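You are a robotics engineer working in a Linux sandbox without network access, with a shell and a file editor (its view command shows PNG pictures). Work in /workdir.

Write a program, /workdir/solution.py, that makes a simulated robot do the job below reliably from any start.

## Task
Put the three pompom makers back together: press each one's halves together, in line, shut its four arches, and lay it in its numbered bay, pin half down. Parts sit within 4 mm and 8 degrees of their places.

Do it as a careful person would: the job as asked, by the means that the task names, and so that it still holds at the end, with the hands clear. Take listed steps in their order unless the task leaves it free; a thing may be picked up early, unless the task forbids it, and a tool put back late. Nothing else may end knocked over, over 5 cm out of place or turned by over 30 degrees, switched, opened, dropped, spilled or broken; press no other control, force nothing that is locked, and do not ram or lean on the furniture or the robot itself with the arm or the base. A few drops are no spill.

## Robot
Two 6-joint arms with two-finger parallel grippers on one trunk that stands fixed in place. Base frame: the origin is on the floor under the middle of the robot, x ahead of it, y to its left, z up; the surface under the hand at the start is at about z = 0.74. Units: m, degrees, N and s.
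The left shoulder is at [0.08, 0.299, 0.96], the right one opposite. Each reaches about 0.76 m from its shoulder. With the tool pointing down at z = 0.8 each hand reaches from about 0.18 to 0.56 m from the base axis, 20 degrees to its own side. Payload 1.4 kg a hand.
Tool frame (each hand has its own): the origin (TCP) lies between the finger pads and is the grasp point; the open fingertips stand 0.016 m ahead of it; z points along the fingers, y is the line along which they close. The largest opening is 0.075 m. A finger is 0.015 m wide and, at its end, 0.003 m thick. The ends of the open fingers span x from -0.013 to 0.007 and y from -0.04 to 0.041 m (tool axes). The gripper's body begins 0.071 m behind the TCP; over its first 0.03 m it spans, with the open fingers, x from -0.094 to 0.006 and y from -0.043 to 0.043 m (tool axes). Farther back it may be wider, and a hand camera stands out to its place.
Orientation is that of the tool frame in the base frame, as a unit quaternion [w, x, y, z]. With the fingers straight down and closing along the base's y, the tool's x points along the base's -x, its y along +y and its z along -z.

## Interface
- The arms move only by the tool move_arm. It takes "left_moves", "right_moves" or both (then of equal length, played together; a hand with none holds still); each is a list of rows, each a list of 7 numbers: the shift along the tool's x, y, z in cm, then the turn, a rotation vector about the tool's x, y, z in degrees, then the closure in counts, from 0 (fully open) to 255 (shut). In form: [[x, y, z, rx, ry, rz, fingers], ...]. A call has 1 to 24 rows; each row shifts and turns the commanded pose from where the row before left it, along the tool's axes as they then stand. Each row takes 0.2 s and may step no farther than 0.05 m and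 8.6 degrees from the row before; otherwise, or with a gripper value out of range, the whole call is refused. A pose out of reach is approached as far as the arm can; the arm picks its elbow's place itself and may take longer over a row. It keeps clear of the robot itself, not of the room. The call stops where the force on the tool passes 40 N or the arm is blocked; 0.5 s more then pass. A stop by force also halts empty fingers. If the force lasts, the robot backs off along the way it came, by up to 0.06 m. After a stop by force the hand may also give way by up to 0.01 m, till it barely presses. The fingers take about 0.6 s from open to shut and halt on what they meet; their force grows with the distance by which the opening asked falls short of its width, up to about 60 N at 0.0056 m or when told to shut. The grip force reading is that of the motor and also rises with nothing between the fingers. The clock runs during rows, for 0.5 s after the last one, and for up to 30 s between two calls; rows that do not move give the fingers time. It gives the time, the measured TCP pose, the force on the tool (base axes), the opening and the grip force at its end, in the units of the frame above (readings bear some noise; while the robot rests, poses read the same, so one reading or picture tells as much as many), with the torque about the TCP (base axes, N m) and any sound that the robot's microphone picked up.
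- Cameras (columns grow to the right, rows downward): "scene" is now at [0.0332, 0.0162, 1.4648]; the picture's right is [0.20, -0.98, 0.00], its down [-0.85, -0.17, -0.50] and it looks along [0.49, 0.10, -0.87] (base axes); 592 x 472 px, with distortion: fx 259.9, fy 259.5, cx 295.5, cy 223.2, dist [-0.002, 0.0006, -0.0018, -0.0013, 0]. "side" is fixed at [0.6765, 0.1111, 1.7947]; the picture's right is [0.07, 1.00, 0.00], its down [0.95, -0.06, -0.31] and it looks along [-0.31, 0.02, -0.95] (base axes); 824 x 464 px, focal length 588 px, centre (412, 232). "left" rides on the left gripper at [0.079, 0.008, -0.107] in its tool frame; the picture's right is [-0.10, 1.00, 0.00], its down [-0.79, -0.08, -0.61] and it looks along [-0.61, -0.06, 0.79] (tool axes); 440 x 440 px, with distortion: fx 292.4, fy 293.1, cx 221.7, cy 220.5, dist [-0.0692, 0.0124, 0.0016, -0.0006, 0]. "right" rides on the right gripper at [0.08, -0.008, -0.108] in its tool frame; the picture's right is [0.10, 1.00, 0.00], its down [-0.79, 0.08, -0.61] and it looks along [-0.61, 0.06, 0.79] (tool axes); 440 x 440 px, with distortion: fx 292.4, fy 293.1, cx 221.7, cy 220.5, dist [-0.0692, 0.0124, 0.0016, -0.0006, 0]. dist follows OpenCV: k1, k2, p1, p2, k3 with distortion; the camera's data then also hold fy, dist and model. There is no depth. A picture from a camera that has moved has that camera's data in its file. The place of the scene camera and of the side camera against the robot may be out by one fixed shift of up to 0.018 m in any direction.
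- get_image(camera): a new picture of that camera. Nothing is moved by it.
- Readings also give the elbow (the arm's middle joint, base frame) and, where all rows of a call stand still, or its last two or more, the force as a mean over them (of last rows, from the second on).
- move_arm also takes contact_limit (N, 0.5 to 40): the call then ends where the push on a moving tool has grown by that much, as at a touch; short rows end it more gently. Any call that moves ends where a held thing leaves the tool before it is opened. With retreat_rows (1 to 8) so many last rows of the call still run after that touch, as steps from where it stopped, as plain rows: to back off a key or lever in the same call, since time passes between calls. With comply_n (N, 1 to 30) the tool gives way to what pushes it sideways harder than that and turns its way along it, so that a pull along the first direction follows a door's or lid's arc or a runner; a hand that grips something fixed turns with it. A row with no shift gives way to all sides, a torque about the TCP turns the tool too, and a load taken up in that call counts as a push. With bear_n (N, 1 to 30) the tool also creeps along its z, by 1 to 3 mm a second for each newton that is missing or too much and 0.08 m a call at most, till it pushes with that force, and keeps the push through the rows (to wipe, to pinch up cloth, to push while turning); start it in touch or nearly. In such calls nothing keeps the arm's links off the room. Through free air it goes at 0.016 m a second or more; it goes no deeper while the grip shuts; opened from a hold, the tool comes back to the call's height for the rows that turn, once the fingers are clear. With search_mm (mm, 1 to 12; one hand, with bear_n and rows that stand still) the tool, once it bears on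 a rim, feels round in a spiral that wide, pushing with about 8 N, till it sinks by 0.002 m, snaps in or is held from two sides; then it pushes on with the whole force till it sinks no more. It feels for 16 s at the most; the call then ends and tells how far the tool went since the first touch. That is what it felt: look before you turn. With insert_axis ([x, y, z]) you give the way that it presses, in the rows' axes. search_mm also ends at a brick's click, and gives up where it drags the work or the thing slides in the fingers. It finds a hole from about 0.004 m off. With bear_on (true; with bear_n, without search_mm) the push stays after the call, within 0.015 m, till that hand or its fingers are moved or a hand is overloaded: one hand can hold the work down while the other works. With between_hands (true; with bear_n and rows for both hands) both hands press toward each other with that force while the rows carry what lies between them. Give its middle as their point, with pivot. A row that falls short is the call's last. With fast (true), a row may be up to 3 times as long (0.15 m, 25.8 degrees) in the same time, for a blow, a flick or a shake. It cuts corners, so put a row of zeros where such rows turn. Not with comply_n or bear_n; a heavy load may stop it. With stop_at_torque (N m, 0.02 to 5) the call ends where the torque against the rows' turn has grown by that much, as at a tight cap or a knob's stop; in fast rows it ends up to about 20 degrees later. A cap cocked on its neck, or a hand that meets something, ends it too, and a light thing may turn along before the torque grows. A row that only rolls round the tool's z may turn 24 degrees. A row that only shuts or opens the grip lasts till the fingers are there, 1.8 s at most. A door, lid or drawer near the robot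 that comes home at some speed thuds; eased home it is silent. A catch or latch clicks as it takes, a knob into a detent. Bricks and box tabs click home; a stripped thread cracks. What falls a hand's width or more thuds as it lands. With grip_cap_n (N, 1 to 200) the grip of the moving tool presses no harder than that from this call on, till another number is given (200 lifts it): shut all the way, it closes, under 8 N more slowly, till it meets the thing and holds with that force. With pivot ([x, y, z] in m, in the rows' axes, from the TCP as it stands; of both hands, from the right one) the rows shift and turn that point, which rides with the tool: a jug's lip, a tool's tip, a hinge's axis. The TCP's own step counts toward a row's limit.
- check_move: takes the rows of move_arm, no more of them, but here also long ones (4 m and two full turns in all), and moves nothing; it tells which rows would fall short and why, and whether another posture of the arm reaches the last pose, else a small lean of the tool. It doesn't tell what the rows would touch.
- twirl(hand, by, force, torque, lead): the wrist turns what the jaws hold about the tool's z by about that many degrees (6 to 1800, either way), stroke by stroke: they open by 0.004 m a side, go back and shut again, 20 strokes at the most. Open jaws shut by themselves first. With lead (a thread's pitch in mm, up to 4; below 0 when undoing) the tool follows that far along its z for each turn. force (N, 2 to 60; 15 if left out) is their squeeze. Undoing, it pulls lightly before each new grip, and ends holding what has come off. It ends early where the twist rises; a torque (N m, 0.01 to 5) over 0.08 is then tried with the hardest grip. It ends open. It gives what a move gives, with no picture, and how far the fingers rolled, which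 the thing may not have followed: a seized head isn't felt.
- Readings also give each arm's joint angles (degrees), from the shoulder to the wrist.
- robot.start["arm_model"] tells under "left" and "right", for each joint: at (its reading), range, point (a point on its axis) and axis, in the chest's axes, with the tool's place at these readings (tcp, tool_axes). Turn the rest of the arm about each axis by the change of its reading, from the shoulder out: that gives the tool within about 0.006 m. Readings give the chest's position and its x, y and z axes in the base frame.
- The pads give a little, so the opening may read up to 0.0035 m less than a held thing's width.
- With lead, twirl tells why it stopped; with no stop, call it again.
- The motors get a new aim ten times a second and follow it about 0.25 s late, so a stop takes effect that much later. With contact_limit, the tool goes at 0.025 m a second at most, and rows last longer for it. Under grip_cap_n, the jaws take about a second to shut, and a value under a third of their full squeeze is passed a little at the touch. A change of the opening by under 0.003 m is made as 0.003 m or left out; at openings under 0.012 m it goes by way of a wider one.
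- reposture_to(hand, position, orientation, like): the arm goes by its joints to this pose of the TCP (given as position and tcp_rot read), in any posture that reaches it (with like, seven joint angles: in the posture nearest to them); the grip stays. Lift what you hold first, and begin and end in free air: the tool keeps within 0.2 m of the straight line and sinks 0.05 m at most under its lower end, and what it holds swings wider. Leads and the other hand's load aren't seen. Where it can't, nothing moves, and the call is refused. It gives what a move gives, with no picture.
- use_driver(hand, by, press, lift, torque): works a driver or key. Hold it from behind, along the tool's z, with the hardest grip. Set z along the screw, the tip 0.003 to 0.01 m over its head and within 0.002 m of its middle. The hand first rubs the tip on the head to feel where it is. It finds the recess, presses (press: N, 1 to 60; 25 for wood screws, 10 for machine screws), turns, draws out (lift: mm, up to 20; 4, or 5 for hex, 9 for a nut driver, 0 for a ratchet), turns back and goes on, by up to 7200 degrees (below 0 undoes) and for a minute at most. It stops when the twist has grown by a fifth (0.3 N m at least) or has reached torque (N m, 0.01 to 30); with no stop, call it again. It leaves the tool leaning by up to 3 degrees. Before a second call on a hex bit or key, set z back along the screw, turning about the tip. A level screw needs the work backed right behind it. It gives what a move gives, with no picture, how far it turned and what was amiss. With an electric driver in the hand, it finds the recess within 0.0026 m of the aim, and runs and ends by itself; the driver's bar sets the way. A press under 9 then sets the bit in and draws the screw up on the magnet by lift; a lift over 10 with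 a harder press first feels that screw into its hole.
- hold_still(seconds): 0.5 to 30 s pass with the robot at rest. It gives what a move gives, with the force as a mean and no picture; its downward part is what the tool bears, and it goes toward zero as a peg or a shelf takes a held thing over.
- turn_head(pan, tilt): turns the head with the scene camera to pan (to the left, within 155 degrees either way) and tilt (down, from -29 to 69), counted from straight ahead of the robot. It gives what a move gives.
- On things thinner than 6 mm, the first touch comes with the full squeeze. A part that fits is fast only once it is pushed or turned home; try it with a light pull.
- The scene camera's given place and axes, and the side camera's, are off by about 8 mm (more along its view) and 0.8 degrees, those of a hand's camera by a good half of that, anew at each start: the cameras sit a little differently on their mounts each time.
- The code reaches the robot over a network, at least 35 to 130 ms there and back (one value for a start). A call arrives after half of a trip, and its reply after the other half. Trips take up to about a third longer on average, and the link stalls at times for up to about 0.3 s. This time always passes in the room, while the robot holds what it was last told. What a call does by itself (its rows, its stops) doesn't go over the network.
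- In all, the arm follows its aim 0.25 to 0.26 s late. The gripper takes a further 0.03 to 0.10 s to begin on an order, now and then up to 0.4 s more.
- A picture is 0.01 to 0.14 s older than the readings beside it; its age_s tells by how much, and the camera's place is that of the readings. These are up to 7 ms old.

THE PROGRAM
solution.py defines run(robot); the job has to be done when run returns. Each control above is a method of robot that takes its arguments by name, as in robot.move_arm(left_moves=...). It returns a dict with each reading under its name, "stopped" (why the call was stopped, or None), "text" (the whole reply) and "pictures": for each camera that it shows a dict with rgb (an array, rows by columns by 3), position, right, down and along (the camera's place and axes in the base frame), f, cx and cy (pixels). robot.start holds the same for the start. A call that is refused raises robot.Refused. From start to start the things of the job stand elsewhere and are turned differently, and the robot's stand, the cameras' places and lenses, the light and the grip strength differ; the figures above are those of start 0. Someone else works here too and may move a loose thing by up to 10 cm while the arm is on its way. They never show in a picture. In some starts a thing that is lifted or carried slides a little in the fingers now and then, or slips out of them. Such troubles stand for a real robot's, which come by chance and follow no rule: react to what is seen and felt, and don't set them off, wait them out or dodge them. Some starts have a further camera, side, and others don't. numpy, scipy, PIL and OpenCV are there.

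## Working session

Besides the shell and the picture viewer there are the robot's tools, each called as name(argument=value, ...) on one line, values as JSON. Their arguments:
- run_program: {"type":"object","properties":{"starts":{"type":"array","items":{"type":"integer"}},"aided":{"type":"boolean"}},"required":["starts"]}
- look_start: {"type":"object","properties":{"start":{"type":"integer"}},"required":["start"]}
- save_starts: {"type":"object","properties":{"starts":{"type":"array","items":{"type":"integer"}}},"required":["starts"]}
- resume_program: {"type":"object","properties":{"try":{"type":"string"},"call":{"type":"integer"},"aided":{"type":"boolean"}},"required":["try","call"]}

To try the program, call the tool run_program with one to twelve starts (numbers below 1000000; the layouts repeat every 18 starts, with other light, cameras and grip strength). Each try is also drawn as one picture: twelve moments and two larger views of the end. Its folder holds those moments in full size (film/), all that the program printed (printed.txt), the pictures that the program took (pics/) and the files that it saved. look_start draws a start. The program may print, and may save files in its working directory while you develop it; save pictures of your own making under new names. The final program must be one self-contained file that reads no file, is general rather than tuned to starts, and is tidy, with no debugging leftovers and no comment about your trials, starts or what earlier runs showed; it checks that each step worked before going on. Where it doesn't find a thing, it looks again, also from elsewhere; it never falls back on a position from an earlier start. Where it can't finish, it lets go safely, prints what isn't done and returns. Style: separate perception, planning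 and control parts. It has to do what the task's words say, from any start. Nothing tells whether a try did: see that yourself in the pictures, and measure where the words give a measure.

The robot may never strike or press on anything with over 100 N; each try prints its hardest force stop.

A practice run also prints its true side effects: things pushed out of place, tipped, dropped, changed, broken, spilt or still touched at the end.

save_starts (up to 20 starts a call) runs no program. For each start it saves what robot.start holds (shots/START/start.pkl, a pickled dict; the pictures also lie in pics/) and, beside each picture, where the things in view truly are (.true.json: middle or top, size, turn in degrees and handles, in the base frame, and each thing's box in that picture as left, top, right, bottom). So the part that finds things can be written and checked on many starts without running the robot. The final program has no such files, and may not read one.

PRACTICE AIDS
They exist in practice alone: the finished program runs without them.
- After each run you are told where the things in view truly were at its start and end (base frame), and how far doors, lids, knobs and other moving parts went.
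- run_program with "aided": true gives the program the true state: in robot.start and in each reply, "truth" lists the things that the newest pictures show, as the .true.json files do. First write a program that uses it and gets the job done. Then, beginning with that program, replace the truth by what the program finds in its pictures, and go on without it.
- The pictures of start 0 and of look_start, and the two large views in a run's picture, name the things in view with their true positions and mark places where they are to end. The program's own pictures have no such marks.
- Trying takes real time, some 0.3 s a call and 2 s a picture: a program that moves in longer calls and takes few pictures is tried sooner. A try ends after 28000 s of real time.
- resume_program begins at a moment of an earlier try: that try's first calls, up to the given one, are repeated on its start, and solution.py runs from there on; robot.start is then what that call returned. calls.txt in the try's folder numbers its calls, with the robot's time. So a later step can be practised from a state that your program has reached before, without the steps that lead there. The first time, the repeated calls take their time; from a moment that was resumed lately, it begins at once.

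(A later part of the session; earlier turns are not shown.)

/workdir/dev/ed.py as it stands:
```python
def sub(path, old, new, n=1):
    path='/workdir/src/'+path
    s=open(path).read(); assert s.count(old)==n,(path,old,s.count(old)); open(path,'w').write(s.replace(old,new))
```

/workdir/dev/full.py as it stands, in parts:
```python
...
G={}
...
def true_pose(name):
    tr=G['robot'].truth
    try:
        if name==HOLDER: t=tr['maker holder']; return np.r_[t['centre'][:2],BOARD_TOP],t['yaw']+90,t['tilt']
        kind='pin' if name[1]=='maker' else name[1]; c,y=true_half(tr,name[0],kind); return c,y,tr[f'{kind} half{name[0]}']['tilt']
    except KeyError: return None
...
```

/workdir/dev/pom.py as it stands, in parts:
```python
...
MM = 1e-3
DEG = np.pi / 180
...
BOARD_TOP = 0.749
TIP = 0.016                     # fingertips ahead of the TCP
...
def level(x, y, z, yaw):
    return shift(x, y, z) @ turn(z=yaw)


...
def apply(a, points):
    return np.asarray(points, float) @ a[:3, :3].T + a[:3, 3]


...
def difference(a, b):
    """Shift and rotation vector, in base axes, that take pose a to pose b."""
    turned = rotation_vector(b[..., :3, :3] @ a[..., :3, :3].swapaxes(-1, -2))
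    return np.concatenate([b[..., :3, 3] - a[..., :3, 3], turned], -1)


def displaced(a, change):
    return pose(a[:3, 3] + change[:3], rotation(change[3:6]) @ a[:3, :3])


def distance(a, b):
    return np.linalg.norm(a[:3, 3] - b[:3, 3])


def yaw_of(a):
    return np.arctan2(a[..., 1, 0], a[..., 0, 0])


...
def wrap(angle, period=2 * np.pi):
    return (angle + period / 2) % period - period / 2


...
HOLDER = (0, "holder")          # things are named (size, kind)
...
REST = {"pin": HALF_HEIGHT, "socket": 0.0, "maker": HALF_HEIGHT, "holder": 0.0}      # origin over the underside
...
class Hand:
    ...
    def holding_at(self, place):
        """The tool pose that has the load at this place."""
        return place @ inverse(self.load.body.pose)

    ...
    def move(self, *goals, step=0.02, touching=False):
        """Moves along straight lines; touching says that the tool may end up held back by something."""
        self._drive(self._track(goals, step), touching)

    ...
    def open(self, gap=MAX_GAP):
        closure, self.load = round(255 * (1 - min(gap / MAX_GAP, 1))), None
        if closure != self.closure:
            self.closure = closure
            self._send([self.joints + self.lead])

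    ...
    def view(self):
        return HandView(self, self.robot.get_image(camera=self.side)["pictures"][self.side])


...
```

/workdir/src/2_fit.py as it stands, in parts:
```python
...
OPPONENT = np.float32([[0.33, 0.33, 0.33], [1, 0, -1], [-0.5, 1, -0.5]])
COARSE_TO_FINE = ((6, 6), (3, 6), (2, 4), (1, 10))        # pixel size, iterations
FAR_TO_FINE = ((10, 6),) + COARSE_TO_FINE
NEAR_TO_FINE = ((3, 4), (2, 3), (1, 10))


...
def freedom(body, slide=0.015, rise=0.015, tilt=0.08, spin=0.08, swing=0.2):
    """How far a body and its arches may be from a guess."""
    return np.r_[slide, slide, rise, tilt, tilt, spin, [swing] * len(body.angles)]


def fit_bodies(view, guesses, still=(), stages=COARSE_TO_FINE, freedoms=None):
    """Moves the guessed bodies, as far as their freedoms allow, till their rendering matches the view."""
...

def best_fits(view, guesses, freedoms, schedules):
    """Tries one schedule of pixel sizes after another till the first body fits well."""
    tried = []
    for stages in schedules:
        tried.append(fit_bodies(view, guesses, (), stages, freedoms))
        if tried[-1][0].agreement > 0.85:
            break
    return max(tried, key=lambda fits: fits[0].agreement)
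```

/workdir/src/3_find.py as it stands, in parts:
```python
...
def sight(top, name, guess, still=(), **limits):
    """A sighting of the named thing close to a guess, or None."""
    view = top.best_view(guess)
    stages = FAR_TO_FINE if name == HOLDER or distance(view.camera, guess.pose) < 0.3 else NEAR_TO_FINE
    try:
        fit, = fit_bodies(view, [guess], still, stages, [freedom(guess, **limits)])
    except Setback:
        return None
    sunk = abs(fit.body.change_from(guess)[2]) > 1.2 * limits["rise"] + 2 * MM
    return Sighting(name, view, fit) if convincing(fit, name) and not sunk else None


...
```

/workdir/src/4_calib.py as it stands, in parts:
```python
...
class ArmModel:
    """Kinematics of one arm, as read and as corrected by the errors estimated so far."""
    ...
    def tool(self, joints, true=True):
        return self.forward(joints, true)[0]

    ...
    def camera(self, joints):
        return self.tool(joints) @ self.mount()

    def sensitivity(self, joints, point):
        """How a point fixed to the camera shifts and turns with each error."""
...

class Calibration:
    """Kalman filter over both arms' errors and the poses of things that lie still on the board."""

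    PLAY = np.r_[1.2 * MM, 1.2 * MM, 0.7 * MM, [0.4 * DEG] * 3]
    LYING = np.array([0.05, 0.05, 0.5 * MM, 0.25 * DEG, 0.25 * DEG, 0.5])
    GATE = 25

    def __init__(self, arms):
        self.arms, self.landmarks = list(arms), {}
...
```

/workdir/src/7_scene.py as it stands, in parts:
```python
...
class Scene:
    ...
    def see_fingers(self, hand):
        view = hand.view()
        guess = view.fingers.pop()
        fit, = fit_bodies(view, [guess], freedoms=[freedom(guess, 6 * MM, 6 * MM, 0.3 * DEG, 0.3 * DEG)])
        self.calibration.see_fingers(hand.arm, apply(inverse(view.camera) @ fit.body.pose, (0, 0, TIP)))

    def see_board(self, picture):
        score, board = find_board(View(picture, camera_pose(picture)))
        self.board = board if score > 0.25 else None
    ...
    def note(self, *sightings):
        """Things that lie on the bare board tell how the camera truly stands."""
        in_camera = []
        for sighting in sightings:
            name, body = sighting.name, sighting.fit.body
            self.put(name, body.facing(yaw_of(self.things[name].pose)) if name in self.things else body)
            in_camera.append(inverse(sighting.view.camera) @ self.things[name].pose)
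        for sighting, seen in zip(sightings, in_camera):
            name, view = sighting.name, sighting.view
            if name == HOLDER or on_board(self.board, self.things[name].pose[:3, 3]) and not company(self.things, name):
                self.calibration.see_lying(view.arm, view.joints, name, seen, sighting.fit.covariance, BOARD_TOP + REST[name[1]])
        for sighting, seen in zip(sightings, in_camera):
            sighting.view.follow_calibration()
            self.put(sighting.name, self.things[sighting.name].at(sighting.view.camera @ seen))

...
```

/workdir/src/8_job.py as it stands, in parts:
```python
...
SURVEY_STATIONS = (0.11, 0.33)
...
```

```bash
cd /workdir; cat src/8_job.py dev/full.py dev/case.py
```

```text
# =============================================================================================
# The job
# =============================================================================================

SURVEY_STATIONS = (0.11, 0.33)
HEAD_POSES = ((0, 55), (25, 55), (-25, 55), (0, 65), (0, 40))       # pan and tilt in degrees
PRESS_FORCES = (24, 29, 34)
MAX_SETBACKS, MAX_SETBACKS_IN_A_ROW = 20, 8


def ahead_of(tool, forward, leftward=0.0, up=0.0):
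    """The tool pose shifted as seen along its heading."""
    return pose(apply(turn(z=heading_of(tool)), (forward, leftward, up))) @ tool


class Job:
    def __init__(self, robot):
        self.robot = robot
        self.hands = left, right = [Hand(robot, side) for side in SIDES]
        left.partner, right.partner = right, left
        self.scene, self.swept, self.seated = Scene(self.hands), set(), set()
        self.things = self.scene.things
        self.setbacks_in_a_row, self.chance = 0, np.random.default_rng(0)

    def whim(self, count):
        return self.chance.random(count) * np.clip(0.4 * (self.setbacks_in_a_row - 1), 0, 1.5)

    def planner(self):
        return Planner(self.hands, self.scene.board, self.things, self.whim)

    # ----- Looking round

    def get_ready(self):
        """Clears the head's view, lets each camera see its own fingers, and finds the board."""
        for hand in self.hands:
            hand.open()
            hand.park()
            self.scene.see_fingers(hand)
        for pan, tilt in HEAD_POSES:
            self.robot.turn_head(pan=pan, tilt=tilt)
            self.scene.see_board(self.robot.get_image(camera="scene")["pictures"]["scene"])
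            if self.scene.board is not None:
                return
        raise Setback("the board was not found")

    def survey(self):
        """Looks the whole board over with both hands' cameras."""
        views, holder_seen = [], False
        first = min(self.hands, key=lambda hand: hand.parked)
        first.partner.park()
        for hand, outward in product((first, first.partner), SURVEY_STATIONS):
            hand.open()
            hand.go(survey_pose(hand, self.scene.board, outward, self.whim))
            views.append(hand.view())
            if outward == SURVEY_STATIONS[0]:
                holder_seen |= self.scene.search_holder(views[-1])
        if not holder_seen:
            raise Setback("the holder was not found")
        self.scene.search_parts(views)
        self.seated = {size for size in self.seated if self.in_bay(size, 6 * MM, 10 * DEG)}

    def in_bay(self, size, within, askew):
        maker = self.things.get((size, "maker"))
        if not maker or not is_shut(maker):
            return False
        offset = bay_offset(self.things[HOLDER].pose, maker, size)
        return np.abs(offset[:3]).max() < within and np.abs(offset[3:]).max() < askew

    # ----- Taking and setting down

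    def take(self, name, transfer):
        """Grips a part under the camera's eye and lifts it."""
        hand, hold = transfer.hand, transfer.hold
        hand.partner.park()
        hand.open()
        hand.go(self.things[name].pose @ transfer.grip @ FAR_LOOK)
        hand.move(self.scene.locate(hand, name, 0.03).pose @ transfer.grip @ NEAR_LOOK)
        body = self.scene.locate(hand, name)
        grip = body.pose @ transfer.grip
        hand.open(hold.opening)
        hand.move(grip @ shift(z=-12 * MM), step=0.01)
        hand.nudge(grip @ shift(z=-12 * MM), slack=2)
        if name[1] == "maker" and is_shut(body) and not company(self.things, name):
            self.squeeze_rings(hand, name[0], grip)
        hand.move(grip, step=4 * MM)
        hand.nudge(grip, 1.2 * MM)
        hand.shut(hold.force)
        if abs(hand.gap - hold.width) > 3.5 * MM:
            raise Setback(f"the grip on the {title(name)} failed")
        hand.load = Load(name, self.scene.remove(name).at(inverse(hand.pose) @ body.pose), hand.gap, hand.pose)
        hand.move(raised(hand.pose, (transfer.path[0] - body.pose)[2, 3]), step=0.01)
        self.scene.see_load(hand)

    def squeeze_rings(self, hand, size, grip):
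        """Pinches all four arches at once; they are only as narrow as the ring when they are latched."""
        hold = ring_hold(size)
        hand.move(raised(grip, -9.5 * MM), step=4 * MM)
        hand.shut(hold.force)
        if hand.gap > hold.width + 1.5 * MM:
            self.swept.discard(size)
            raise Setback(f"the arches of the {title((size, 'maker'))} are not shut")
        hand.open(hold.opening)

    def release(self, hand):
        """Lets go of the load where it is and draws the hand back."""
        self.things[hand.load.name] = hand.carried
        hand.open(hand.gap + 15 * MM)
        hand.move(raised(hand.pose, 0.05), step=0.01)
        hand.open()

    def set_down(self, hand, place):
        name = hand.load.name
        hand.move(raised(hand.holding_at(place), 8 * MM), step=0.01)
        hand.move(raised(hand.holding_at(place), -1 * MM), step=3 * MM, touching=True)
        self.release(hand)
        self.scene.locate(hand, name)

    def fetch(self, name, goal, base=None):
        """Gets a part into a hand with a grip that suits the goal, setting it down on the way if need be."""
        for _ in range(3):
            transfer = self.planner().route(name, goal, base)
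            self.take(name, transfer)
            if transfer.final:
                return transfer
            self.deliver(transfer)
        raise Setback(f"no good grip on the {title(name)} was found")

    def deliver(self, transfer):
        hand = transfer.hand
        hand.move(*hand.holding_at(transfer.path[1:-1]))
        self.scene.see_load(hand)
        self.set_down(hand, transfer.path[-1])

    def lower_onto(self, hand, base, seat, hover, tolerance):
        """Lines the load up over its seat on the base and lowers it till it is within tolerance of home."""
        def holding(height):
            return raised(hand.holding_at(levelled(self.things[base].pose) @ seat), height)

        hand.move(holding(hover + 15 * MM), holding(hover + 2 * MM), step=0.01)
        for _ in range(14):
            load = self.scene.see_over(hand, base)
            offset = difference(self.things[base].pose @ seat, load)
            if np.abs(offset[3:]).max() > 3 * DEG:
                hand.move(holding(hover + 2 * MM), step=0.01)
            elif np.linalg.norm(offset[:2]) > 0.8 * MM:
                hand.nudge(pose((0, 0, hover) - offset[:3]) @ hand.pose, 0.5 * MM, slack=3)
            else:
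                start = hand.pose
                hand.move(raised(start, -offset[2] - 2 * MM), step=2 * MM, touching=True)
                if offset[2] + (hand.pose - start)[2, 3] < tolerance:
                    return
                hand.move(raised(start, 2 * MM), step=4 * MM)
        raise Setback(f"the {title(hand.load.name)} does not go home on the {title(base)}")

    # ----- The three steps for each maker

    def join(self, size):
        """Sets the socket half on the pin, presses it home, and lifts it to see that the pin half comes along."""
        pin, socket = (size, "pin"), (size, "socket")
        stacked = socket in company(self.things, pin)
        transfer = self.fetch(socket, levelled(self.things[pin].pose), pin)
        hand = transfer.hand
        self.things[pin] = self.things[pin].facing(yaw_of(transfer.path[-1]))
        hand.move(*hand.holding_at(transfer.path[1:-2]))
        presses = 0
        while not (presses or stacked) or self.scene.still_lies(hand, pin):
            if presses == 3:
                raise Setback(f"the halves of the {title((size, 'maker'))} do not hold together")
            hand.move(ahead_of(hand.holding_at(transfer.path[-2]), 20 * MM, 45 * MM * hand.sign))
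            self.scene.locate(hand, pin, 0.03)
            self.lower_onto(hand, pin, np.eye(4), 13 * MM, 6 * MM)
            self.scene.calibration.forget(pin)
            for force in PRESS_FORCES:
                hand.bear_down(force, hand.load.body.pose[:3, 3])
                if "snap" in hand.heard:
                    break
            hand.move(raised(hand.pose, 0.035), step=5 * MM)
            presses += 1
        lower, upper = self.scene.remove(pin), hand.load.body
        maker = Body(part_mesh(size, "maker"), upper.pose, np.r_[lower.angles, upper.angles])
        hand.load = Load((size, "maker"), maker, hand.load.width, hand.holding_at(levelled(lower.pose)))
        self.scene.joined.add(size)
        self.scene.see_load(hand)
        self.set_down(hand, levelled(lower.pose))

    def shut(self, size):
        """Sweeps both ends shut, and once more, a little farther, where an arch still stands open."""
        name = size, "maker"
        self.things[name] = self.things[name].facing(BENCH_YAW)
        leans, sweepers = self.planner().leans_at(size, levelled(self.things[name].pose)), self.hands
        for last_angle in SWEEP_END * np.array([1, 1.75, 2.5]):
            places = self.stand_by(name, leans)
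            for hand in sweepers:
                self.sweep(hand, size, places, leans, last_angle)
            self.scene.calibration.forget(name)
            self.things[name] = Body(part_mesh(size, "maker"), places[hand], np.zeros(4))
            hand.partner.park()
            gaps = self.scene.locate(hand, name, swing=0.2).angles.reshape(2, 2).max(0)
            sweepers = [hand for hand in self.hands if gaps[SWEPT_END[hand.side]] > 8 * DEG]
            if not sweepers:
                break
        if not is_shut(self.things[name]):
            raise Setback(f"the arches of the {title(name)} are not shut")
        self.swept.add(size)

    def stand_by(self, name, leans):
        """Brings both hands, fingers shut, over a maker; gives its place as each hand sees it."""
        seen = {}
        for hand in sorted(self.hands, key=lambda hand: hand.parked):
            hand.shut(20)
            hand.go(levelled(self.things[name].pose) @ HUB_TOP @ leans[hand.side] @ HUB_LOOK)
            place = self.scene.locate(hand, name, 0.03).pose
            seen[hand] = inverse(hand.pose) @ place
        return {hand: levelled(hand.pose @ seen[hand]) for hand in self.hands}

    @staticmethod
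    def sweep(hand, size, places, leans, last_angle):
        """The hand pushes the two arches of its end round their hinge, while its partner holds the hub down."""
        def at(angle):
            return places[hand] @ sweep_point(size, hand.side, angle) @ leans[hand.side]

        helper, start = hand.partner, hand.pose
        hub = places[helper] @ HUB_TOP @ leans[helper.side]
        helper.move(raised(hub, 15 * MM), step=0.015)
        helper.nudge(raised(hub, 15 * MM), slack=2)
        helper.move(raised(hub, -2 * MM), step=3 * MM, touching=True)
        helper.bear_down(10)
        hand.move(raised(at(SWEEP_START), 0.04))
        hand.move(at(SWEEP_START), step=0.01)
        hand.move(*map(at, np.linspace(SWEEP_START, 20 * DEG, 20)[1:]), step=0.015)
        hand.move(*map(at, np.linspace(20 * DEG, last_angle, 7)[1:]), touching=True)
        hand.move(at(25 * DEG), raised(at(25 * DEG), 0.04), start, step=0.01)
        helper.move(raised(hub, 20 * MM), hub @ HUB_LOOK, step=0.015)

    def seat(self, size):
        """Lays the maker in its bay and looks whether it lies there."""
        name = size, "maker"
        transfer = self.fetch(name, bay_pose(self.things[HOLDER].pose, size), HOLDER)
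        hand = transfer.hand
        flipped = abs(wrap(yaw_of(transfer.path[-1]) - yaw_of(self.things[HOLDER].pose))) > np.pi / 2
        way = hand.holding_at(transfer.path[1:-1])
        hand.move(*way[:-2], ahead_of(way[-1], -65 * MM, up=15 * MM))
        self.scene.locate(hand, HOLDER, 0.03)
        hand.move(way[-1])
        self.lower_onto(hand, HOLDER, bay_pose(np.eye(4), size) @ turn(z=np.pi * flipped), 17 * MM, 2.5 * MM)
        self.release(hand)
        self.scene.locate(hand, name, 4 * MM)
        if not self.in_bay(size, 4 * MM, 6 * DEG):
            raise Setback(f"the {title(name)} does not lie in its bay")
        self.seated.add(size)

    def finish_one(self):
        """Takes the maker that is easiest now through all the steps that it still needs."""
        todo = [size for size in SIZES if size not in self.seated]
        at_hand = [size for size in todo if (size, "maker") in self.things or {(size, "pin"), (size, "socket")} <= set(self.things)]
        if not at_hand or at_hand != todo and self.setbacks_in_a_row < 3:
            raise Setback("not all parts were found")
        for size in self.swept.intersection(at_hand):
            if (size, "maker") in self.things and is_shut(self.things[size, "maker"]):
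                return self.seat(size)
        planner = self.planner()
        size, bench = min(((size, planner.bench(size)) for size in at_hand), key=lambda entry: entry[1].cost)
        if not np.isfinite(bench.cost):
            raise Setback("there is no room to work")
        for name in bench.blockers:
            self.deliver(self.fetch(name, self.planner().aside(name, apply(bench.place, sweep_zone(size)))))
        lower = (size, "maker") if (size, "maker") in self.things else (size, "pin")
        if np.abs(difference(levelled(self.things[lower].facing(BENCH_YAW).pose), bench.place)).max() > 1e-3:
            self.deliver(self.fetch(lower, bench.place))
        if lower[1] == "pin":
            self.join(size)
        self.shut(size)
        self.seat(size)

    # ----- Setbacks

    def let_go(self, hand):
        """Puts back what the hand holds and brings the hand clear."""
        if hand.load:
            hand.move(raised(hand.pose, max(0.0, BOARD_TOP + 0.075 - hand.pose[2, 3])), step=0.01)
            hand.go(raised(hand.load.taken_at, 0.05))
            hand.move(hand.load.taken_at, step=4 * MM, touching=True)
            self.release(hand)
        if hand.gap > 3 * MM and hand.closure == 255:
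            hand.open(hand.gap + 15 * MM)
        hand.move(raised(hand.pose, max(0.0, BOARD_TOP + 0.09 - hand.pose[2, 3])), step=0.01)
        hand.park()
        hand.open()

    def clear_hands(self):
        for hand in self.hands:
            for attempt in range(4):
                try:
                    self.let_go(hand)
                    break
                except Setback as setback:
                    print(f"While letting go: {setback}.")
                    if attempt:
                        hand.load = None

    def run(self):
        setbacks = 0
        while setbacks < MAX_SETBACKS and self.setbacks_in_a_row < MAX_SETBACKS_IN_A_ROW:
            try:
                if self.scene.board is None:
                    self.get_ready()
                self.survey()
                if len(self.seated) == len(SIZES):
                    break
                self.finish_one()
                self.setbacks_in_a_row = 0
            except Setback as setback:
                print(f"Looking again, because {setback}.")
                setbacks, self.setbacks_in_a_row = setbacks + 1, self.setbacks_in_a_row + 1
                self.clear_hands()
        self.clear_hands()
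        for size in SIZES:
            print(f"The {title((size, 'maker'))} " + ("lies shut in its bay." if size in self.seated else "is NOT done."))


def run(robot):
    Job(robot).run()
"""Runs the job with a log, overlays and (when aided) comparisons with the truth."""
from dv import *
import traceback, functools
G={}
def log(*a):
    r=G['robot']; print(f"#{r.n} t={r.last.get('clock',0):.0f}",*a,file=G['log'],flush=True)
def short(name): return 'H' if name==HOLDER else f'{name[1][0]}{name[0]}'
def true_pose(name):
    tr=G['robot'].truth
    try:
        if name==HOLDER: t=tr['maker holder']; return np.r_[t['centre'][:2],BOARD_TOP],t['yaw']+90,t['tilt']
        kind='pin' if name[1]=='maker' else name[1]; c,y=true_half(tr,name[0],kind); return c,y,tr[f'{kind} half{name[0]}']['tilt']
    except KeyError: return None
def err(name,p):
    t=true_pose(name)
    return '' if t is None else f"err {(p[:3,3]-t[0])*1e3} {(yaw_of(p)/DEG-t[1]+90)%180-90:.0f} tt{t[2]}"
def angles(size):
    try: return [G['robot'].truth[f'{COL[size]} {w} {lv} arch']['now'] for lv in ('lower','upper') for w in ('first','second')]
    except KeyError: return ''
def rel(size):
    try: return true_rel(G['robot'].truth,size)
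    except KeyError: return ''
def true_bay(size):
    a,h=true_pose((size,'pin')),true_pose(HOLDER)
    if a is None or h is None: return ''
    return f"bay {(apply(inverse(level(*h[0],h[1]*DEG)),a[0])-(*BAY_PLACE[size],BAY_FLOOR+HALF_HEIGHT))*1e3} {(a[1]-h[1]+90)%180-90:.0f} tt{a[2]}"
FITS=[]
_fit=pom.fit_bodies
def fit_logged(view,guesses,*a,**k):
    fits=_fit(view,guesses,*a,**k); FITS.append((view,guesses,fits)); return fits
pom.fit_bodies=fit_logged
def fits_text(entries): return ' ; '.join(' '.join(f"{f.agreement:.2f}{fd(difference(g.pose,f.body.pose))}" for g,f in zip(gs,fs)) for _,gs,fs in entries)
def draw(entries,tag=''):
    if entries:
        v,_,fs=max(entries,key=lambda e:e[2][0].agreement); cam=v.camera; v.camera=v.cam0
        try: overlay(v,[f.body for f in fs],f"o{G['robot'].n:03d}{tag}.jpg")
        finally: v.camera=cam
_hv=HandView.__init__
def hv(self,hand,pic): _hv(self,hand,pic); self.cam0=self.camera
HandView.__init__=hv
def after(cls,name):
    def deco(report):
        f=getattr(cls,name)
        @functools.wraps(f)
        def g(self,*a,**k):
            n=len(FITS); t=time.time(); out=None; ok=False; r=G['robot']; n0=r.n
            case=dumps((self,a,k)) if cls is Scene and name!='see_board' and G.get('save') else None
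            try: out=f(self,*a,**k); ok=True; return out
            finally:
                if case: pickle.dump(dict(name=name,case=case,picture=r.picture if r.n>n0 else None,truth=r.truth),open(f'c{r.n:03d}_{name}.pkl','wb'))
                try: report(self,out,FITS[n:],('' if ok else 'FAILED ')+f'({time.time()-t:.1f}s)',*a,**k)
                except Exception: log('report error',name,traceback.format_exc())
        setattr(cls,name,g)
    return deco
@after(Scene,'locate')
def _(s,out,fits,st,hand,name,reach=0,swing=0):
    draw(fits); b=s.things.get(name); log(' locate',hand.side[0],short(name),st,fits_text(fits),'->',fmt(b.pose),(b.angles/DEG).round(),'lm' if name in s.calibration.landmarks else '--',err(name,b.pose))
@after(Scene,'see_load')
def _(s,out,fits,st,hand,*o):
    draw(fits); log(' load',hand.side[0],hand.load and short(hand.load.name),st,fits_text(fits),f'gap {hand.gap*1e3:.1f}',hand.load and err(hand.load.name,hand.carried.pose))
@after(Scene,'still_lies')
def _(s,out,fits,st,hand,name): draw(fits); log(' lies',out,st,fits_text(fits),rel(name[0]))
@after(Scene,'see_over')
def _(s,out,fits,st,hand,base):
    draw(fits[:1]); size=hand.load.name[0]; b=s.things[base].pose if base!=HOLDER else bay_pose(s.things[base].pose,size)
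    log(' over',st,fits_text(fits[:1]),[round(f.agreement,2) for f in fits[-1][2]],'rel',out is not None and fd(difference(b,out)),'true',rel(size) if base!=HOLDER else true_bay(size))
@after(Scene,'see_fingers')
def _(s,out,fits,st,hand): log(' fingers',hand.side[0],fits_text(fits))
@after(Scene,'see_board')
def _(s,out,fits,st,pic): log(' board',s.board is not None and fmt(s.board),G['robot'].truth.get('work board',{}).get('centre'))
@after(Scene,'search_holder')
def _(s,out,fits,st,view):
    draw(fits); log(' holder',out,st,fits_text(fits),HOLDER in s.things and (fmt(s.things[HOLDER].pose),err(HOLDER,s.things[HOLDER].pose)),HOLDER in s.calibration.landmarks)
@after(Scene,'search_parts')
def _(s,out,fits,st,views):
    log('SURVEY',st,len(fits),'fits',[round(f[2][0].agreement,2) for f in fits])
    for n,b in s.things.items(): log('   ',short(n),fmt(b.pose),(b.angles/DEG).round(),'lm' if n in s.calibration.landmarks else '--',err(n,b.pose))
    ims=[]
    for i,v in enumerate(views):
        if s.things: overlay(v,list(s.things.values()),'_t.jpg'); ims.append(cv2.resize(cv2.imread('_t.jpg'),(660,660),interpolation=cv2.INTER_AREA))
    if len(ims)==4: cv2.imwrite(f"s{G['robot'].n:03d}.jpg",np.vstack([np.hstack(ims[:2]),np.hstack(ims[2:])]))
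    FITS.clear()
@after(Planner,'route')
def _(s,t,fits,st,name,goal,base=None):
    if t: log('ROUTE',short(name),st,t.hand.side,f'cost {t.cost:.1f} pitch {np.degrees(np.arccos(-t.grip[2,2]))*np.sign(-t.grip[2,0] if False else 1):.0f} head {heading_of(t.grip)/DEG:.0f}',t.final,fmt(s.things[name].pose),'->',fmt(t.path[-1]))
@after(Planner,'bench')
def _(s,b,fits,st,size): log('BENCH',size,st,f'{b.cost:.1f}',b.place is not None and fmt(b.place),b.blockers)
@after(Hand,'shut')
def _(h,out,fits,st,force): log(' shut',h.side[0],f'gap {h.gap*1e3:.1f}')
@after(Hand,'bear_down')
def _(h,out,fits,st,force,*a): log(' bear',h.side[0],force,st,G['robot'].last[h.side+'_contact_force'],fmt(h.carried.pose) if h.load else fmt(h.pose),repr(h.heard))
@after(Job,'lower_onto')
def _(j,out,fits,st,hand,base,*a): log(' lowered',st,hand.load and fmt(hand.carried.pose),fmt(j.things[base].pose),G['robot'].last[hand.side+'_contact_force'],repr(hand.heard))
@after(Job,'join')
def _(j,out,fits,st,size): log('JOINED',size,st,rel(size))
@after(Job,'shut')
def _(j,out,fits,st,size): log('SHUT',size,st,angles(size))
@after(Job,'seat')
def _(j,out,fits,st,size):
    m=j.things.get((size,'maker')); log('SEATED',size,st,m and fd(bay_offset(j.things[HOLDER].pose,m,size)),true_bay(size),angles(size),rel(size))
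_print=print
def job_print(*a): _print(f"#{G['robot'].n}",*a); log('!!!',*a)
pom.print=job_print
_send=Hand._send
def send(self,*a,**k):
    try: return _send(self,*a,**k)
    finally:
        if self.heard: log('   heard',self.heard)
Hand._send=send
_survey=Job.survey
def survey(self):
    r=G['robot']
    open(f'j{r.n:03d}.state','wb').write(dumps((r.n,self)))
    return _survey(self)
Job.survey=survey
def run(robot,state=None):
    G['robot']=robot=Rec(robot); G['log']=open('log.txt','w'); G['save']=True; t=time.time()
    try: (load_state(state,robot) if state else Job(robot)).run()
    except Exception: log(traceback.format_exc()); raise
    print(f"{robot.n} calls, {time.time()-t:.0f} s real, clock {robot.last['clock']:.0f}")
import sys; sys.path.insert(0,'/workdir/dev')
from dv import *
import glob
class Fake:
    def __init__(s,pic): s.pic=pic
    def get_image(s,camera): return s.pic
def case(path):
    c=pickle.load(open(path,'rb')); scene,a,k=loads(c['case'],Fake(c['picture'])); return scene,a,k,c['truth']
```

```bash
cd /workdir/dev; cat ed.py; cat dv.py; python - <<'EOF'
s=open('/workdir/src/4_calib.py').read()
i=s.index('class Calibration:')
s=s[:i]+'''@dataclass(eq=False)
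class Landmark:
    """The level pose of a thing for as long as it lies still."""
    pose: np.ndarray


@dataclass
class Record:
    """A sighting of a landmark; whitening scales its misfit by its noise, the three parts that tell of the level first."""
    arm: ArmModel
    joints: np.ndarray
    in_camera: np.ndarray
    landmark: Landmark
    whitening: np.ndarray


class Calibration:
    """Fits both arms' errors to the latest sightings of things that lie level on the board; stray sightings count little."""

    PLAY = np.r_[1.2 * MM, 1.2 * MM, 0.8 * MM, [0.45 * DEG] * 3]
    LEVEL_FIRST, FREE = [2, 3, 4, 0, 1, 5], [0, 1, 5]
    MEMORY = 80

    def __init__(self, arms):
        self.arms, self.landmarks, self.records, self.tips = list(arms), {}, [], {}

    def forget(self, name):
        self.landmarks.pop(name, None)

    def see_fingers(self, arm, tip_in_camera):
        """Takes in where the camera sees the point between the fingertips."""
        self.tips[arm] = tip_in_camera

    def see_lying(self, arm, joints, name, in_camera, fit, height):
        """Takes in a sighting of a thing that should lie level with its origin at this height."""
        seen = arm.camera(joints) @ in_camera
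        place, known = level(*seen[:2, 3], height, yaw_of(seen)), self.landmarks.get(name)
        if not known or distance(known.pose, place) > 0.08 or abs(wrap(yaw_of(known.pose) - yaw_of(place))) > 20 * DEG:
            self.landmarks[name] = Landmark(place)
        ray = np.r_[(seen - arm.camera(joints))[:3, 3], 0, 0, 0]
        noise = 4 * fit.covariance[:6, :6] + np.diag(self.PLAY ** 2) + np.outer(ray, ray) * 0.005 ** 2
        noise *= np.interp(fit.agreement, (0.6, 0.85), (3, 1)) ** 2
        order = np.eye(6)[self.LEVEL_FIRST]
        whitening = np.linalg.solve(np.linalg.cholesky(order @ noise @ order.T), order)
        self.records = self.records[1 - self.MEMORY:] + [Record(arm, joints, in_camera, self.landmarks[name], whitening)]

    def _slot(self, arm):
        return self.arms.index(arm) * len(arm.SPREAD) + np.arange(len(arm.SPREAD))

    def _firm_equations(self, count):
        """Misfits and their rates of change for what is never in doubt: errors are small, and the fingertips are on the tool."""
        spread = np.tile(ArmModel.SPREAD, len(self.arms))
        misfits, rates = [np.concatenate([arm.errors for arm in self.arms]) / spread], [np.eye(len(spread), count) / spread[:, None]]
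        for arm, tip in self.tips.items():
            mount, rate = arm.mount(), np.zeros((3, count))
            rate[:, self._slot(arm)[arm.CAMERA]] = np.c_[np.eye(3), np.cross(np.eye(3), mount[:3, :3] @ tip).T]
            misfits.append((apply(mount, tip) - (0, 0, TIP)) / (0.4 * MM))
            rates.append(rate / (0.4 * MM))
        return np.concatenate(misfits), np.concatenate(rates)

    def _sighting_equations(self, slots, count):
        misfits, rates = np.zeros((len(self.records), 6)), np.zeros((len(self.records), 6, count))
        for record, misfit, rate in zip(self.records, misfits, rates):
            seen = record.arm.camera(record.joints) @ record.in_camera
            misfit[:] = record.whitening @ difference(record.landmark.pose, seen)
            rate[:, self._slot(record.arm)] = record.whitening @ record.arm.sensitivity(record.joints, seen[:3, 3])
            rate[:, slots[record.landmark]] = -record.whitening[:, self.FREE]
        return misfits, rates

    def solve(self):
        """Least squares, reweighted first mildly and then sharply against sightings that disagree; the latest count most."""
        landmarks, first = dict.fromkeys(record.landmark for record in self.records), len(self.arms) * len(ArmModel.SPREAD)
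        slots = {landmark: first + 3 * index + np.arange(3) for index, landmark in enumerate(landmarks)}
        count, freshness = first + 3 * len(slots), 0.5 + 0.5 * 0.8 ** np.arange(len(self.records))[::-1, None]
        weights = np.ones((len(self.records), 6))
        for sharpness in (0.5, 1):
            firm, firm_rates = self._firm_equations(count)
            misfits, rates = self._sighting_equations(slots, count)
            for _ in range(10):
                roots = np.sqrt(weights * freshness)
                rows = np.r_[firm_rates, (rates * roots[..., None]).reshape(-1, count)]
                change = -np.linalg.solve(rows.T @ rows, rows.T @ np.r_[firm, (misfits * roots).ravel()])
                left = np.cumsum((misfits + rates @ change) ** 2, 1)[:, [2, 2, 2, 5, 5, 5]]
                weights = (1 + left / 9) ** -sharpness
            for arm in self.arms:
                arm.errors = arm.errors + change[self._slot(arm)]
            for landmark, slot in slots.items():
                landmark.pose = displaced(landmark.pose, change[slot] @ np.eye(6)[self.FREE])
'''
open('/workdir/src/4_calib.py','w').write(s)
EOF
ls /workdir/runs | tail -5; ls /workdir/runs/021*/ | head
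```

```text
def sub(path, old, new, n=1):
    path='/workdir/src/'+path
    s=open(path).read(); assert s.count(old)==n,(path,old,s.count(old)); open(path,'w').write(s.replace(old,new))
"""Development helpers (not part of the solution)."""
import os,sys,pickle,time
os.environ.setdefault('OMP_NUM_THREADS','1'); os.environ.setdefault('OPENBLAS_NUM_THREADS','1')
import numpy as np, cv2
import pom
from pom import *
np.set_printoptions(precision=2, suppress=True, linewidth=170)
class Rec:
    def __init__(s,robot,verbose=False):
        s._r=robot; s.start=robot.start; s.Refused=robot.Refused; s.n=0; s.last=robot.start; s.truth={}; s.f=open('calls_full.txt','w'); s.note(robot.start)
    def note(s,rep):
        if isinstance(rep,dict):
            for t in rep.get('truth',None) or []:
                k=t['name']+(str(int(round(t['size'][0]*1000-31))) if 'half' in t['name'] else '')
                s.truth[k]=t
    def __getattr__(s,name):
        f=getattr(s._r,name)
        def call(**kw):
            rep=f(**kw); s.n+=1; s.note(rep)
            if name!='get_image': s.last=rep
            else: s.picture=rep
            o={k:(len(v) if k.endswith('moves') else v) for k,v in kw.items()}
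            txt=rep.get('text','')
            s.f.write(f"#{s.n} {name} {o} stopped={rep.get('stopped')}\n   {txt if name!='get_image' else ''}\n"); s.f.flush()
            if rep.get('stopped'): print('  !! call',s.n,'stopped:',rep['stopped'])
            return rep
        return call
def fmt(p):
    return f"({p[0,3]*1e3:.1f},{p[1,3]*1e3:.1f},{(p[2,3]-BOARD_TOP)*1e3:.1f} yaw {yaw_of(p)/DEG:.1f} tilt {min(tilt_of(p),np.pi-tilt_of(p))/DEG:.1f})"
def fd(d): return f"[{d[0]*1e3:.1f} {d[1]*1e3:.1f} {d[2]*1e3:.1f} | {d[3]/DEG:.1f} {d[4]/DEG:.1f} {d[5]/DEG:.1f}]"
def overlay(view,bodies,name):
    im=view.image.copy()*(0.6+0.4*view.usable[...,None]); im=cv2.resize(im,None,fx=2,fy=2,interpolation=cv2.INTER_CUBIC).clip(0,255)
    faces=np.concatenate([b.faces() for b in bodies]); lab=np.concatenate([b.mesh.link+10*i+1 for i,b in enumerate(bodies)])
    px,dep=view.project(faces); ok=dep.min(1)>0.02
    ids,_=rasterise((px[ok]+0.5)*2-0.5,dep[ok],im.shape[1],im.shape[0]); L=np.r_[lab[ok],0][ids]
    e=(L!=np.roll(L,1,0))|(L!=np.roll(L,1,1)); im[e]=0.4*im[e]+0.6*np.array((255,255,0))
    cv2.imwrite(name,np.uint8(im)[::-1,::-1,::-1])
MESHES={id(part_mesh(z,k)):(z,k) for z in SIZES for k in ('pin','socket','maker')}; MESHES[id(holder_mesh())]=HOLDER
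def _img(a,scale): return np.float32(a)/scale
class _P(pickle.Pickler):
    def persistent_id(s,o): return 'robot' if isinstance(o,Rec) else MESHES.get(id(o))
    def reducer_override(s,o):
        if isinstance(o,np.ndarray) and o.dtype==np.float32 and o.size>100000: return _img,(np.uint8(o+0.5),1)
        return NotImplemented
def dumps(o):
    import io; f=io.BytesIO(); _P(f).dump(o); return f.getvalue()
def loads(b,rec):
    import io
    class U(pickle.Unpickler):
        def persistent_load(s,i): return rec if i=='robot' else holder_mesh() if i==HOLDER else part_mesh(*i)
    return U(io.BytesIO(b)).load()
def load_state(path,rec):
    n,state=loads(open(path,'rb').read(),rec); rec.n=n
    return state
COL={38:'white',48:'teal',58:'blue'}
def true_half(tr,size,kind):
    lv='lower' if kind=='pin' else 'upper'; t=tr[f'{kind} half{size}']
    pv=[tr[f'{COL[size]} {w} {lv} arch']['pivot'] for w in ('first','second')]
    c=np.mean([t['centre'][:2],pv[0][:2],pv[1][:2]],0); z=t['centre'][2]+(0.003 if kind=='pin' else -0.008)
    return np.r_[c,z],t['yaw']
def true_rel(tr,size):
    a,ya=true_half(tr,size,'pin'); b,yb=true_half(tr,size,'socket')
    return np.r_[(b-a)*1e3,(yb-ya+90)%180-90]
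017_start0
018_start0
020_start0
021_start0
021_start12
/workdir/runs/021_start0/:
_t.jpg
c002_see_fingers.pkl
c005_see_fingers.pkl
c009_search_holder.pkl
c014_search_holder.pkl
c016_search_parts.pkl
c019_locate.pkl
c021_locate.pkl
c031_see_load.pkl
```

```bash
cd /workdir/dev; python - <<'EOF'
from ed import sub
sub('2_fit.py','''COARSE_TO_FINE = ((6, 6), (3, 6), (2, 4), (1, 10))        # pixel size, iterations
FAR_TO_FINE = ((10, 6),) + COARSE_TO_FINE
NEAR_TO_FINE = ((3, 4), (2, 3), (1, 10))
''','''NEAR_TO_FINE = ((3, 4), (2, 3), (1, 10))                  # pixel size, iterations
MIDDLE_TO_FINE = ((4, 8), (2, 8), (1, 10))
COARSE_TO_FINE = ((6, 6), (3, 6), (2, 4), (1, 10))
FAR_TO_FINE = ((10, 6),) + COARSE_TO_FINE
ONLY_FINE = ((2, 12), (1, 10))
''')
sub('2_fit.py','''


def best_fits(view, guesses, freedoms, schedules):
    """Tries one schedule of pixel sizes after another till the first body fits well."""
    tried = []
    for stages in schedules:
        tried.append(fit_bodies(view, guesses, (), stages, freedoms))
        if tried[-1][0].agreement > 0.85:
''','''

def best_fits(view, guesses, freedoms, schedules, still=()):
    """Tries one schedule of pixel sizes after another till the first body fits well."""
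    tried = []
    for stages in schedules:
        tried.append(fit_bodies(view, guesses, still, stages, freedoms))
        if tried[-1][0].agreement > 0.86:
''')
sub('3_find.py','''    stages = FAR_TO_FINE if name == HOLDER or distance(view.camera, guess.pose) < 0.3 else NEAR_TO_FINE
    try:
        fit, = fit_bodies(view, [guess], still, stages, [freedom(guess, **limits)])
''','''    schedules = (NEAR_TO_FINE, MIDDLE_TO_FINE, ONLY_FINE)[:3 if name == HOLDER else 1 + (distance(view.camera, guess.pose) < 0.3)]
    try:
        fit, = best_fits(view, [guess], [freedom(guess, **limits)], schedules, still)
''')
sub('7_scene.py','''(0, 0, TIP)))

    def see_board''','''(0, 0, TIP)))
        self.calibration.solve()

    def see_board''')
sub('7_scene.py','''name, seen, sighting.fit.covariance, BOARD_TOP + REST[name[1]])
''','''name, seen, sighting.fit, BOARD_TOP + REST[name[1]])
        self.calibration.solve()
''')
sub('7_scene.py','''> 20 * DEG:
            raise''','''> 20 * DEG:
            self.calibration.forget(name)
            raise''')
sub('8_job.py','SURVEY_STATIONS = (0.11, 0.33)','SURVEY_STATIONS = (0.0, 0.16, 0.33)')
sub('8_job.py','if outward == SURVEY_STATIONS[0]:','if outward < SURVEY_STATIONS[-1]:')
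sub('8_job.py','''        self.things[hand.load.name] = hand.carried
        hand.open(hand.gap + 15 * MM)
''','''        self.things[hand.load.name] = hand.carried
        hand.move(hand.pose, touching=True)
        hand.open(hand.gap + 15 * MM)
''')
sub('8_job.py','hand.holding_at(place), -1 * MM)','hand.holding_at(place), -4 * MM)')
s=open('full.py').read()
s=s.replace("if len(ims)==4: cv2.imwrite(f\"s{G['robot'].n:03d}.jpg\",np.vstack([np.hstack(ims[:2]),np.hstack(ims[2:])]))","if len(ims)==6: cv2.imwrite(f\"s{G['robot'].n:03d}.jpg\",np.vstack([np.hstack(ims[:3]),np.hstack(ims[3:])]))")
s=s.replace("(660,660)","(600,600)")
s=s.replace("'lm' if name in s.calibration.landmarks else '--'","lm(s,name)").replace("'lm' if n in s.calibration.landmarks else '--'","lm(s,n)").replace(",HOLDER in s.calibration.landmarks)",",lm(s,HOLDER))")
s=s.replace("FITS=[]\n",'''def lm(s,name):
    c=s.calibration; L=c.landmarks.get(name); rs=[r for r in c.records if r.landmark is L]
    if not rs: return '--'
    r=rs[-1]; m=r.whitening@difference(L.pose,r.arm.camera(r.joints)@r.in_camera)
    return f'lm{len(rs)} chi {np.linalg.norm(m[:3]):.1f}/{np.linalg.norm(m[3:]):.1f}'
RECORDS=[]
_see=Calibration.see_lying
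def see(self,arm,joints,name,in_camera,fit,height):
    _see(self,arm,joints,name,in_camera,fit,height)
    RECORDS.append(dict(n=G['robot'].n,arm=self.arms.index(arm),joints=joints,name=name,in_camera=in_camera,cov=fit.covariance,agreement=fit.agreement,height=height,landmark=id(self.landmarks[name]),keep=self.landmarks[name],truth=true_pose(name),tips=list(self.tips.values())))
    pickle.dump((self.arms,RECORDS),open('records.pkl','wb'))
Calibration.see_lying=see
FITS=[]
''',1)
open('full.py','w').write(s)
EOF
python build.py; python -c "import pom"; cat ../solution.py
```

```text
import sys; sys.path.insert(0,'/workdir/dev')
from full import run
```

run_program(starts=[0,12], aided=true)

```text
start 0: the program ran to its end; ended at 714 s after 328 calls; force stops 0; side effects: none; picture: runs/022_start0/film.png
truly, at the start (base frame, m): pin half middle [0.386, 0.203, 0.762], turned 8.0 degrees; pin half middle [0.441, 0.498, 0.762], turned -133.0 degrees; pin half middle [0.45, 0.344, 0.762], turned -1.0 degrees; socket half middle [0.346, -0.232, 0.757], turned 98.0 degrees; socket half middle [0.332, 0.008, 0.757], turned -83.0 degrees; socket half middle [0.477, -0.17, 0.757], turned -42.0 degrees; teal first upper arch middle [0.341, -0.057, 0.754], turned to 168.0 degrees (shut 0.0, open 180.0); teal second upper arch middle [0.322, 0.073, 0.754], turned to 170.0 degrees (shut 0.0, open 180.0); white first upper arch middle [0.339, -0.177, 0.754], turned to 166.0 degrees (shut 0.0, open 180.0); blue second upper arch middle [0.419, -0.121, 0.754], turned to 169.0 degrees (shut 0.0, open 180.0); work board middle [0.436, 0.07, 0.744], turned -90.0 degrees; white second lower arch middle [0.331, 0.196, 0.76], turned to 168.0 degrees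 (shut 0.0, open 180.0); blue second lower arch middle [0.374, 0.343, 0.761], turned to 170.0 degrees (shut 0.0, open 180.0); white first lower arch middle [0.44, 0.212, 0.76], turned to 172.0 degrees (shut 0.0, open 180.0); teal first lower arch middle [0.397, 0.449, 0.76], turned to 170.0 degrees (shut 0.0, open 180.0); maker holder middle [0.53, 0.067, 0.759], turned -90.0 degrees
truly, at the end (base frame, m): pin half middle [0.371, 0.045, 0.762], turned -70.0 degrees; pin half middle [0.441, 0.498, 0.762], turned -133.0 degrees; pin half middle [0.45, 0.344, 0.762], turned -1.0 degrees; socket half middle [0.345, -0.228, 0.757], turned 98.0 degrees; socket half middle [0.434, -0.259, 0.757], turned -60.0 degrees; socket half middle [0.477, -0.17, 0.757], turned -42.0 degrees; teal first lower arch middle [0.397, 0.449, 0.76], turned to 170.0 degrees (shut 0.0, open 180.0); blue second lower arch middle [0.374, 0.343, 0.761], turned to 170.0 degrees (shut 0.0, open 180.0); white second upper arch middle [0.355, -0.282, 0.754], turned to 170.9 degrees (shut 0.0, open 180.0); teal second lower arch middle [0.485, 0.547, 0.76], turned to 169.0 degrees (shut 0.0, open 180.0); pompom kit box middle [0.344, -0.709, 0.758], turned 3.0 degrees; teal first upper arch middle [0.468, -0.315, 0.754], turned to 168.1 degrees (shut 0.0, open 180.0); white first upper arch middle [0.339, -0.174, 0.754], turned to 165.9 degrees (shut 0.0, open 180.0); teal second upper arch middle [0.4, -0.203, 0.754], turned to 170.0 degrees (shut 0.0, open 180.0); blue first lower arch middle [0.526, 0.344, 0.761], turned to 168.0 degrees (shut 0.0, open 180.0); white second lower arch middle [0.352, 0.096, 0.76], turned to 168.0 degrees (shut 0.0, open 180.0)
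truly, parts that move: teal first upper arch turns from 0 (shut) to 180 (open) degrees: 168 at the start, 168 to 168.1 on the way, 168.1 at the end; teal second upper arch turns from 0 (shut) to 180 (open) degrees: 170 at the start, 170 to 170 on the way, 170 at the end; white first upper arch turns from 0 (shut) to 180 (open) degrees: 166 at the start, 165.9 to 166 on the way, 165.9 at the end; blue second upper arch turns from 0 (shut) to 180 (open) degrees: 169 at the start, 169 to 169 on the way, 169 at the end; white second lower arch turns from 0 (shut) to 180 (open) degrees: 168 at the start, 168 to 168 on the way, 168 at the end; blue second lower arch turns from 0 (shut) to 180 (open) degrees: 170 at the start, 170 to 170 on the way, 170 at the end; white first lower arch turns from 0 (shut) to 180 (open) degrees: 172 at the start, 172 to 172 on the way, 172 at the end; teal first lower arch turns from 0 (shut) to 180 (open) degrees: 170 at the start, 170 to 170 on the way, 170 at the end
#80 Looking again, because a place is out of reach.
#116 Looking again, because a place is out of reach.
#152 Looking again, because a place is out of reach.
#194 Looking again, because a place is out of reach.
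#232 Looking again, because a place is out of reach.
#249 Looking again, because a place is out of reach.
#278 Looking again, because a place is out of reach.
#315 Looking again, because a place is out of reach.
#328 The 38 mm maker is NOT done.
#328 The 48 mm maker is NOT done.
#328 The 58 mm maker is NOT done.
328 calls, 650 s real, clock 714

start 12: the program ran to its end; ended at 1132 s after 489 calls; force stops 0; side effects: none; picture: runs/022_start12/film.png
truly, at the start (base frame, m): pin half middle [0.465, 0.092, 0.762], turned -120.0 degrees; pin half middle [0.559, 0.473, 0.76], turned 35.0 degrees; pin half middle [0.481, 0.273, 0.762], turned -120.0 degrees; socket half middle [0.486, -0.415, 0.757], turned 22.0 degrees; socket half middle [0.464, -0.343, 0.757], turned -179.0 degrees; socket half middle [0.611, -0.244, 0.757], turned 19.0 degrees; white second upper arch middle [0.436, -0.437, 0.754], turned to 171.0 degrees (shut 0.0, open 180.0); teal first upper arch middle [0.399, -0.345, 0.754], turned to 168.0 degrees (shut 0.0, open 180.0); white first lower arch middle [0.439, 0.044, 0.76], turned to 172.0 degrees (shut 0.0, open 180.0); blue first lower arch middle [0.444, 0.207, 0.761], turned to 168.0 degrees (shut 0.0, open 180.0); white second lower arch middle [0.493, 0.14, 0.76], turned to 168.0 degrees (shut 0.0, open 180.0); white first upper arch middle [0.538, -0.395, 0.754], turned to 166.0 degrees (shut 0.0, open 180.0); teal second upper arch middle [0.529, -0.339, 0.754], turned to 170.0 degrees (shut 0.0, open 180.0); work board middle [0.536, 0.02, 0.744], turned -90.0 degrees; blue second upper arch middle [0.54, -0.27, 0.754], turned to 169.0 degrees (shut 0.0, open 180.0); pompom kit box middle [0.444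, -0.759, 0.758], turned 3.0 degrees
truly, at the end (base frame, m): pin half middle [0.489, -0.411, 0.762], turned 22.0 degrees; pin half middle [0.64, 0.028, 0.77], turned -1.0 degrees; pin half middle [0.481, 0.273, 0.762], turned -120.0 degrees; socket half middle [0.489, -0.411, 0.774], turned 22.0 degrees; socket half middle [0.64, 0.028, 0.782], turned 179.0 degrees; socket half middle [0.611, -0.244, 0.757], turned 19.0 degrees; white second upper arch middle [0.438, -0.433, 0.771], turned to 171.0 degrees (shut 0.0, open 180.0); white second lower arch middle [0.438, -0.432, 0.76], turned to 168.0 degrees (shut 0.0, open 180.0); blue second lower arch middle [0.516, 0.34, 0.761], turned to 170.0 degrees (shut 0.0, open 180.0); white first upper arch middle [0.54, -0.392, 0.771], turned to 166.0 degrees (shut 0.0, open 180.0); white first lower arch middle [0.539, -0.389, 0.76], turned to 172.0 degrees (shut 0.0, open 180.0); blue first lower arch middle [0.444, 0.207, 0.761], turned to 168.0 degrees (shut 0.0, open 180.0); blue second upper arch middle [0.54, -0.27, 0.754], turned to 169.0 degrees (shut 0.0, open 180.0); pompom kit box middle [0.444, -0.759, 0.758], turned 3.0 degrees
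truly, parts that move: white second upper arch turns from 0 (shut) to 180 (open) degrees: 171 at the start, 171 to 171 on the way, 171 at the end; teal first upper arch turns from 0 (shut) to 180 (open) degrees: 168 at the start, -0 to 169.3 on the way, 0 at the end; white first lower arch turns from 0 (shut) to 180 (open) degrees: 172 at the start, 172 to 172 on the way, 172 at the end; blue first lower arch turns from 0 (shut) to 180 (open) degrees: 168 at the start, 168 to 168 on the way, 168 at the end; white second lower arch turns from 0 (shut) to 180 (open) degrees: 168 at the start, 168 to 168 on the way, 168 at the end; white first upper arch turns from 0 (shut) to 180 (open) degrees: 166 at the start, 165.9 to 166 on the way, 166 at the end; teal second upper arch turns from 0 (shut) to 180 (open) degrees: 170 at the start, -0 to 170 on the way, 0 at the end; blue second upper arch turns from 0 (shut) to 180 (open) degrees: 169 at the start, 169 to 169 on the way, 169 at the end
#58 Looking again, because the 38 mm socket half is not in the fingers as it should be.
#94 Looking again, because the 38 mm socket half is not in the fingers as it should be.
#153 Looking again, because the 38 mm pin half is not where it was.
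#177 Looking again, because no way was found to carry the 38 mm pin half.
#357 Looking again, because no way was found to carry the 38 mm pin half.
#375 Looking again, because no way was found to carry the 38 mm pin half.
#393 Looking again, because no way was found to carry the 38 mm pin half.
#411 Looking again, because no way was found to carry the 38 mm pin half.
#429 Looking again, because no way was found to carry the 38 mm pin half.
#447 Looking again, because no way was found to carry the 38 mm pin half.
#465 Looking again, because no way was found to carry the 38 mm pin half.
#483 Looking again, because no way was found to carry the 38 mm pin half.
#489 The 38 mm maker is NOT done.
#489 The 48 mm maker lies shut in its bay.
#489 The 58 mm maker is NOT done.
489 calls, 1148 s real, clock 1132
```

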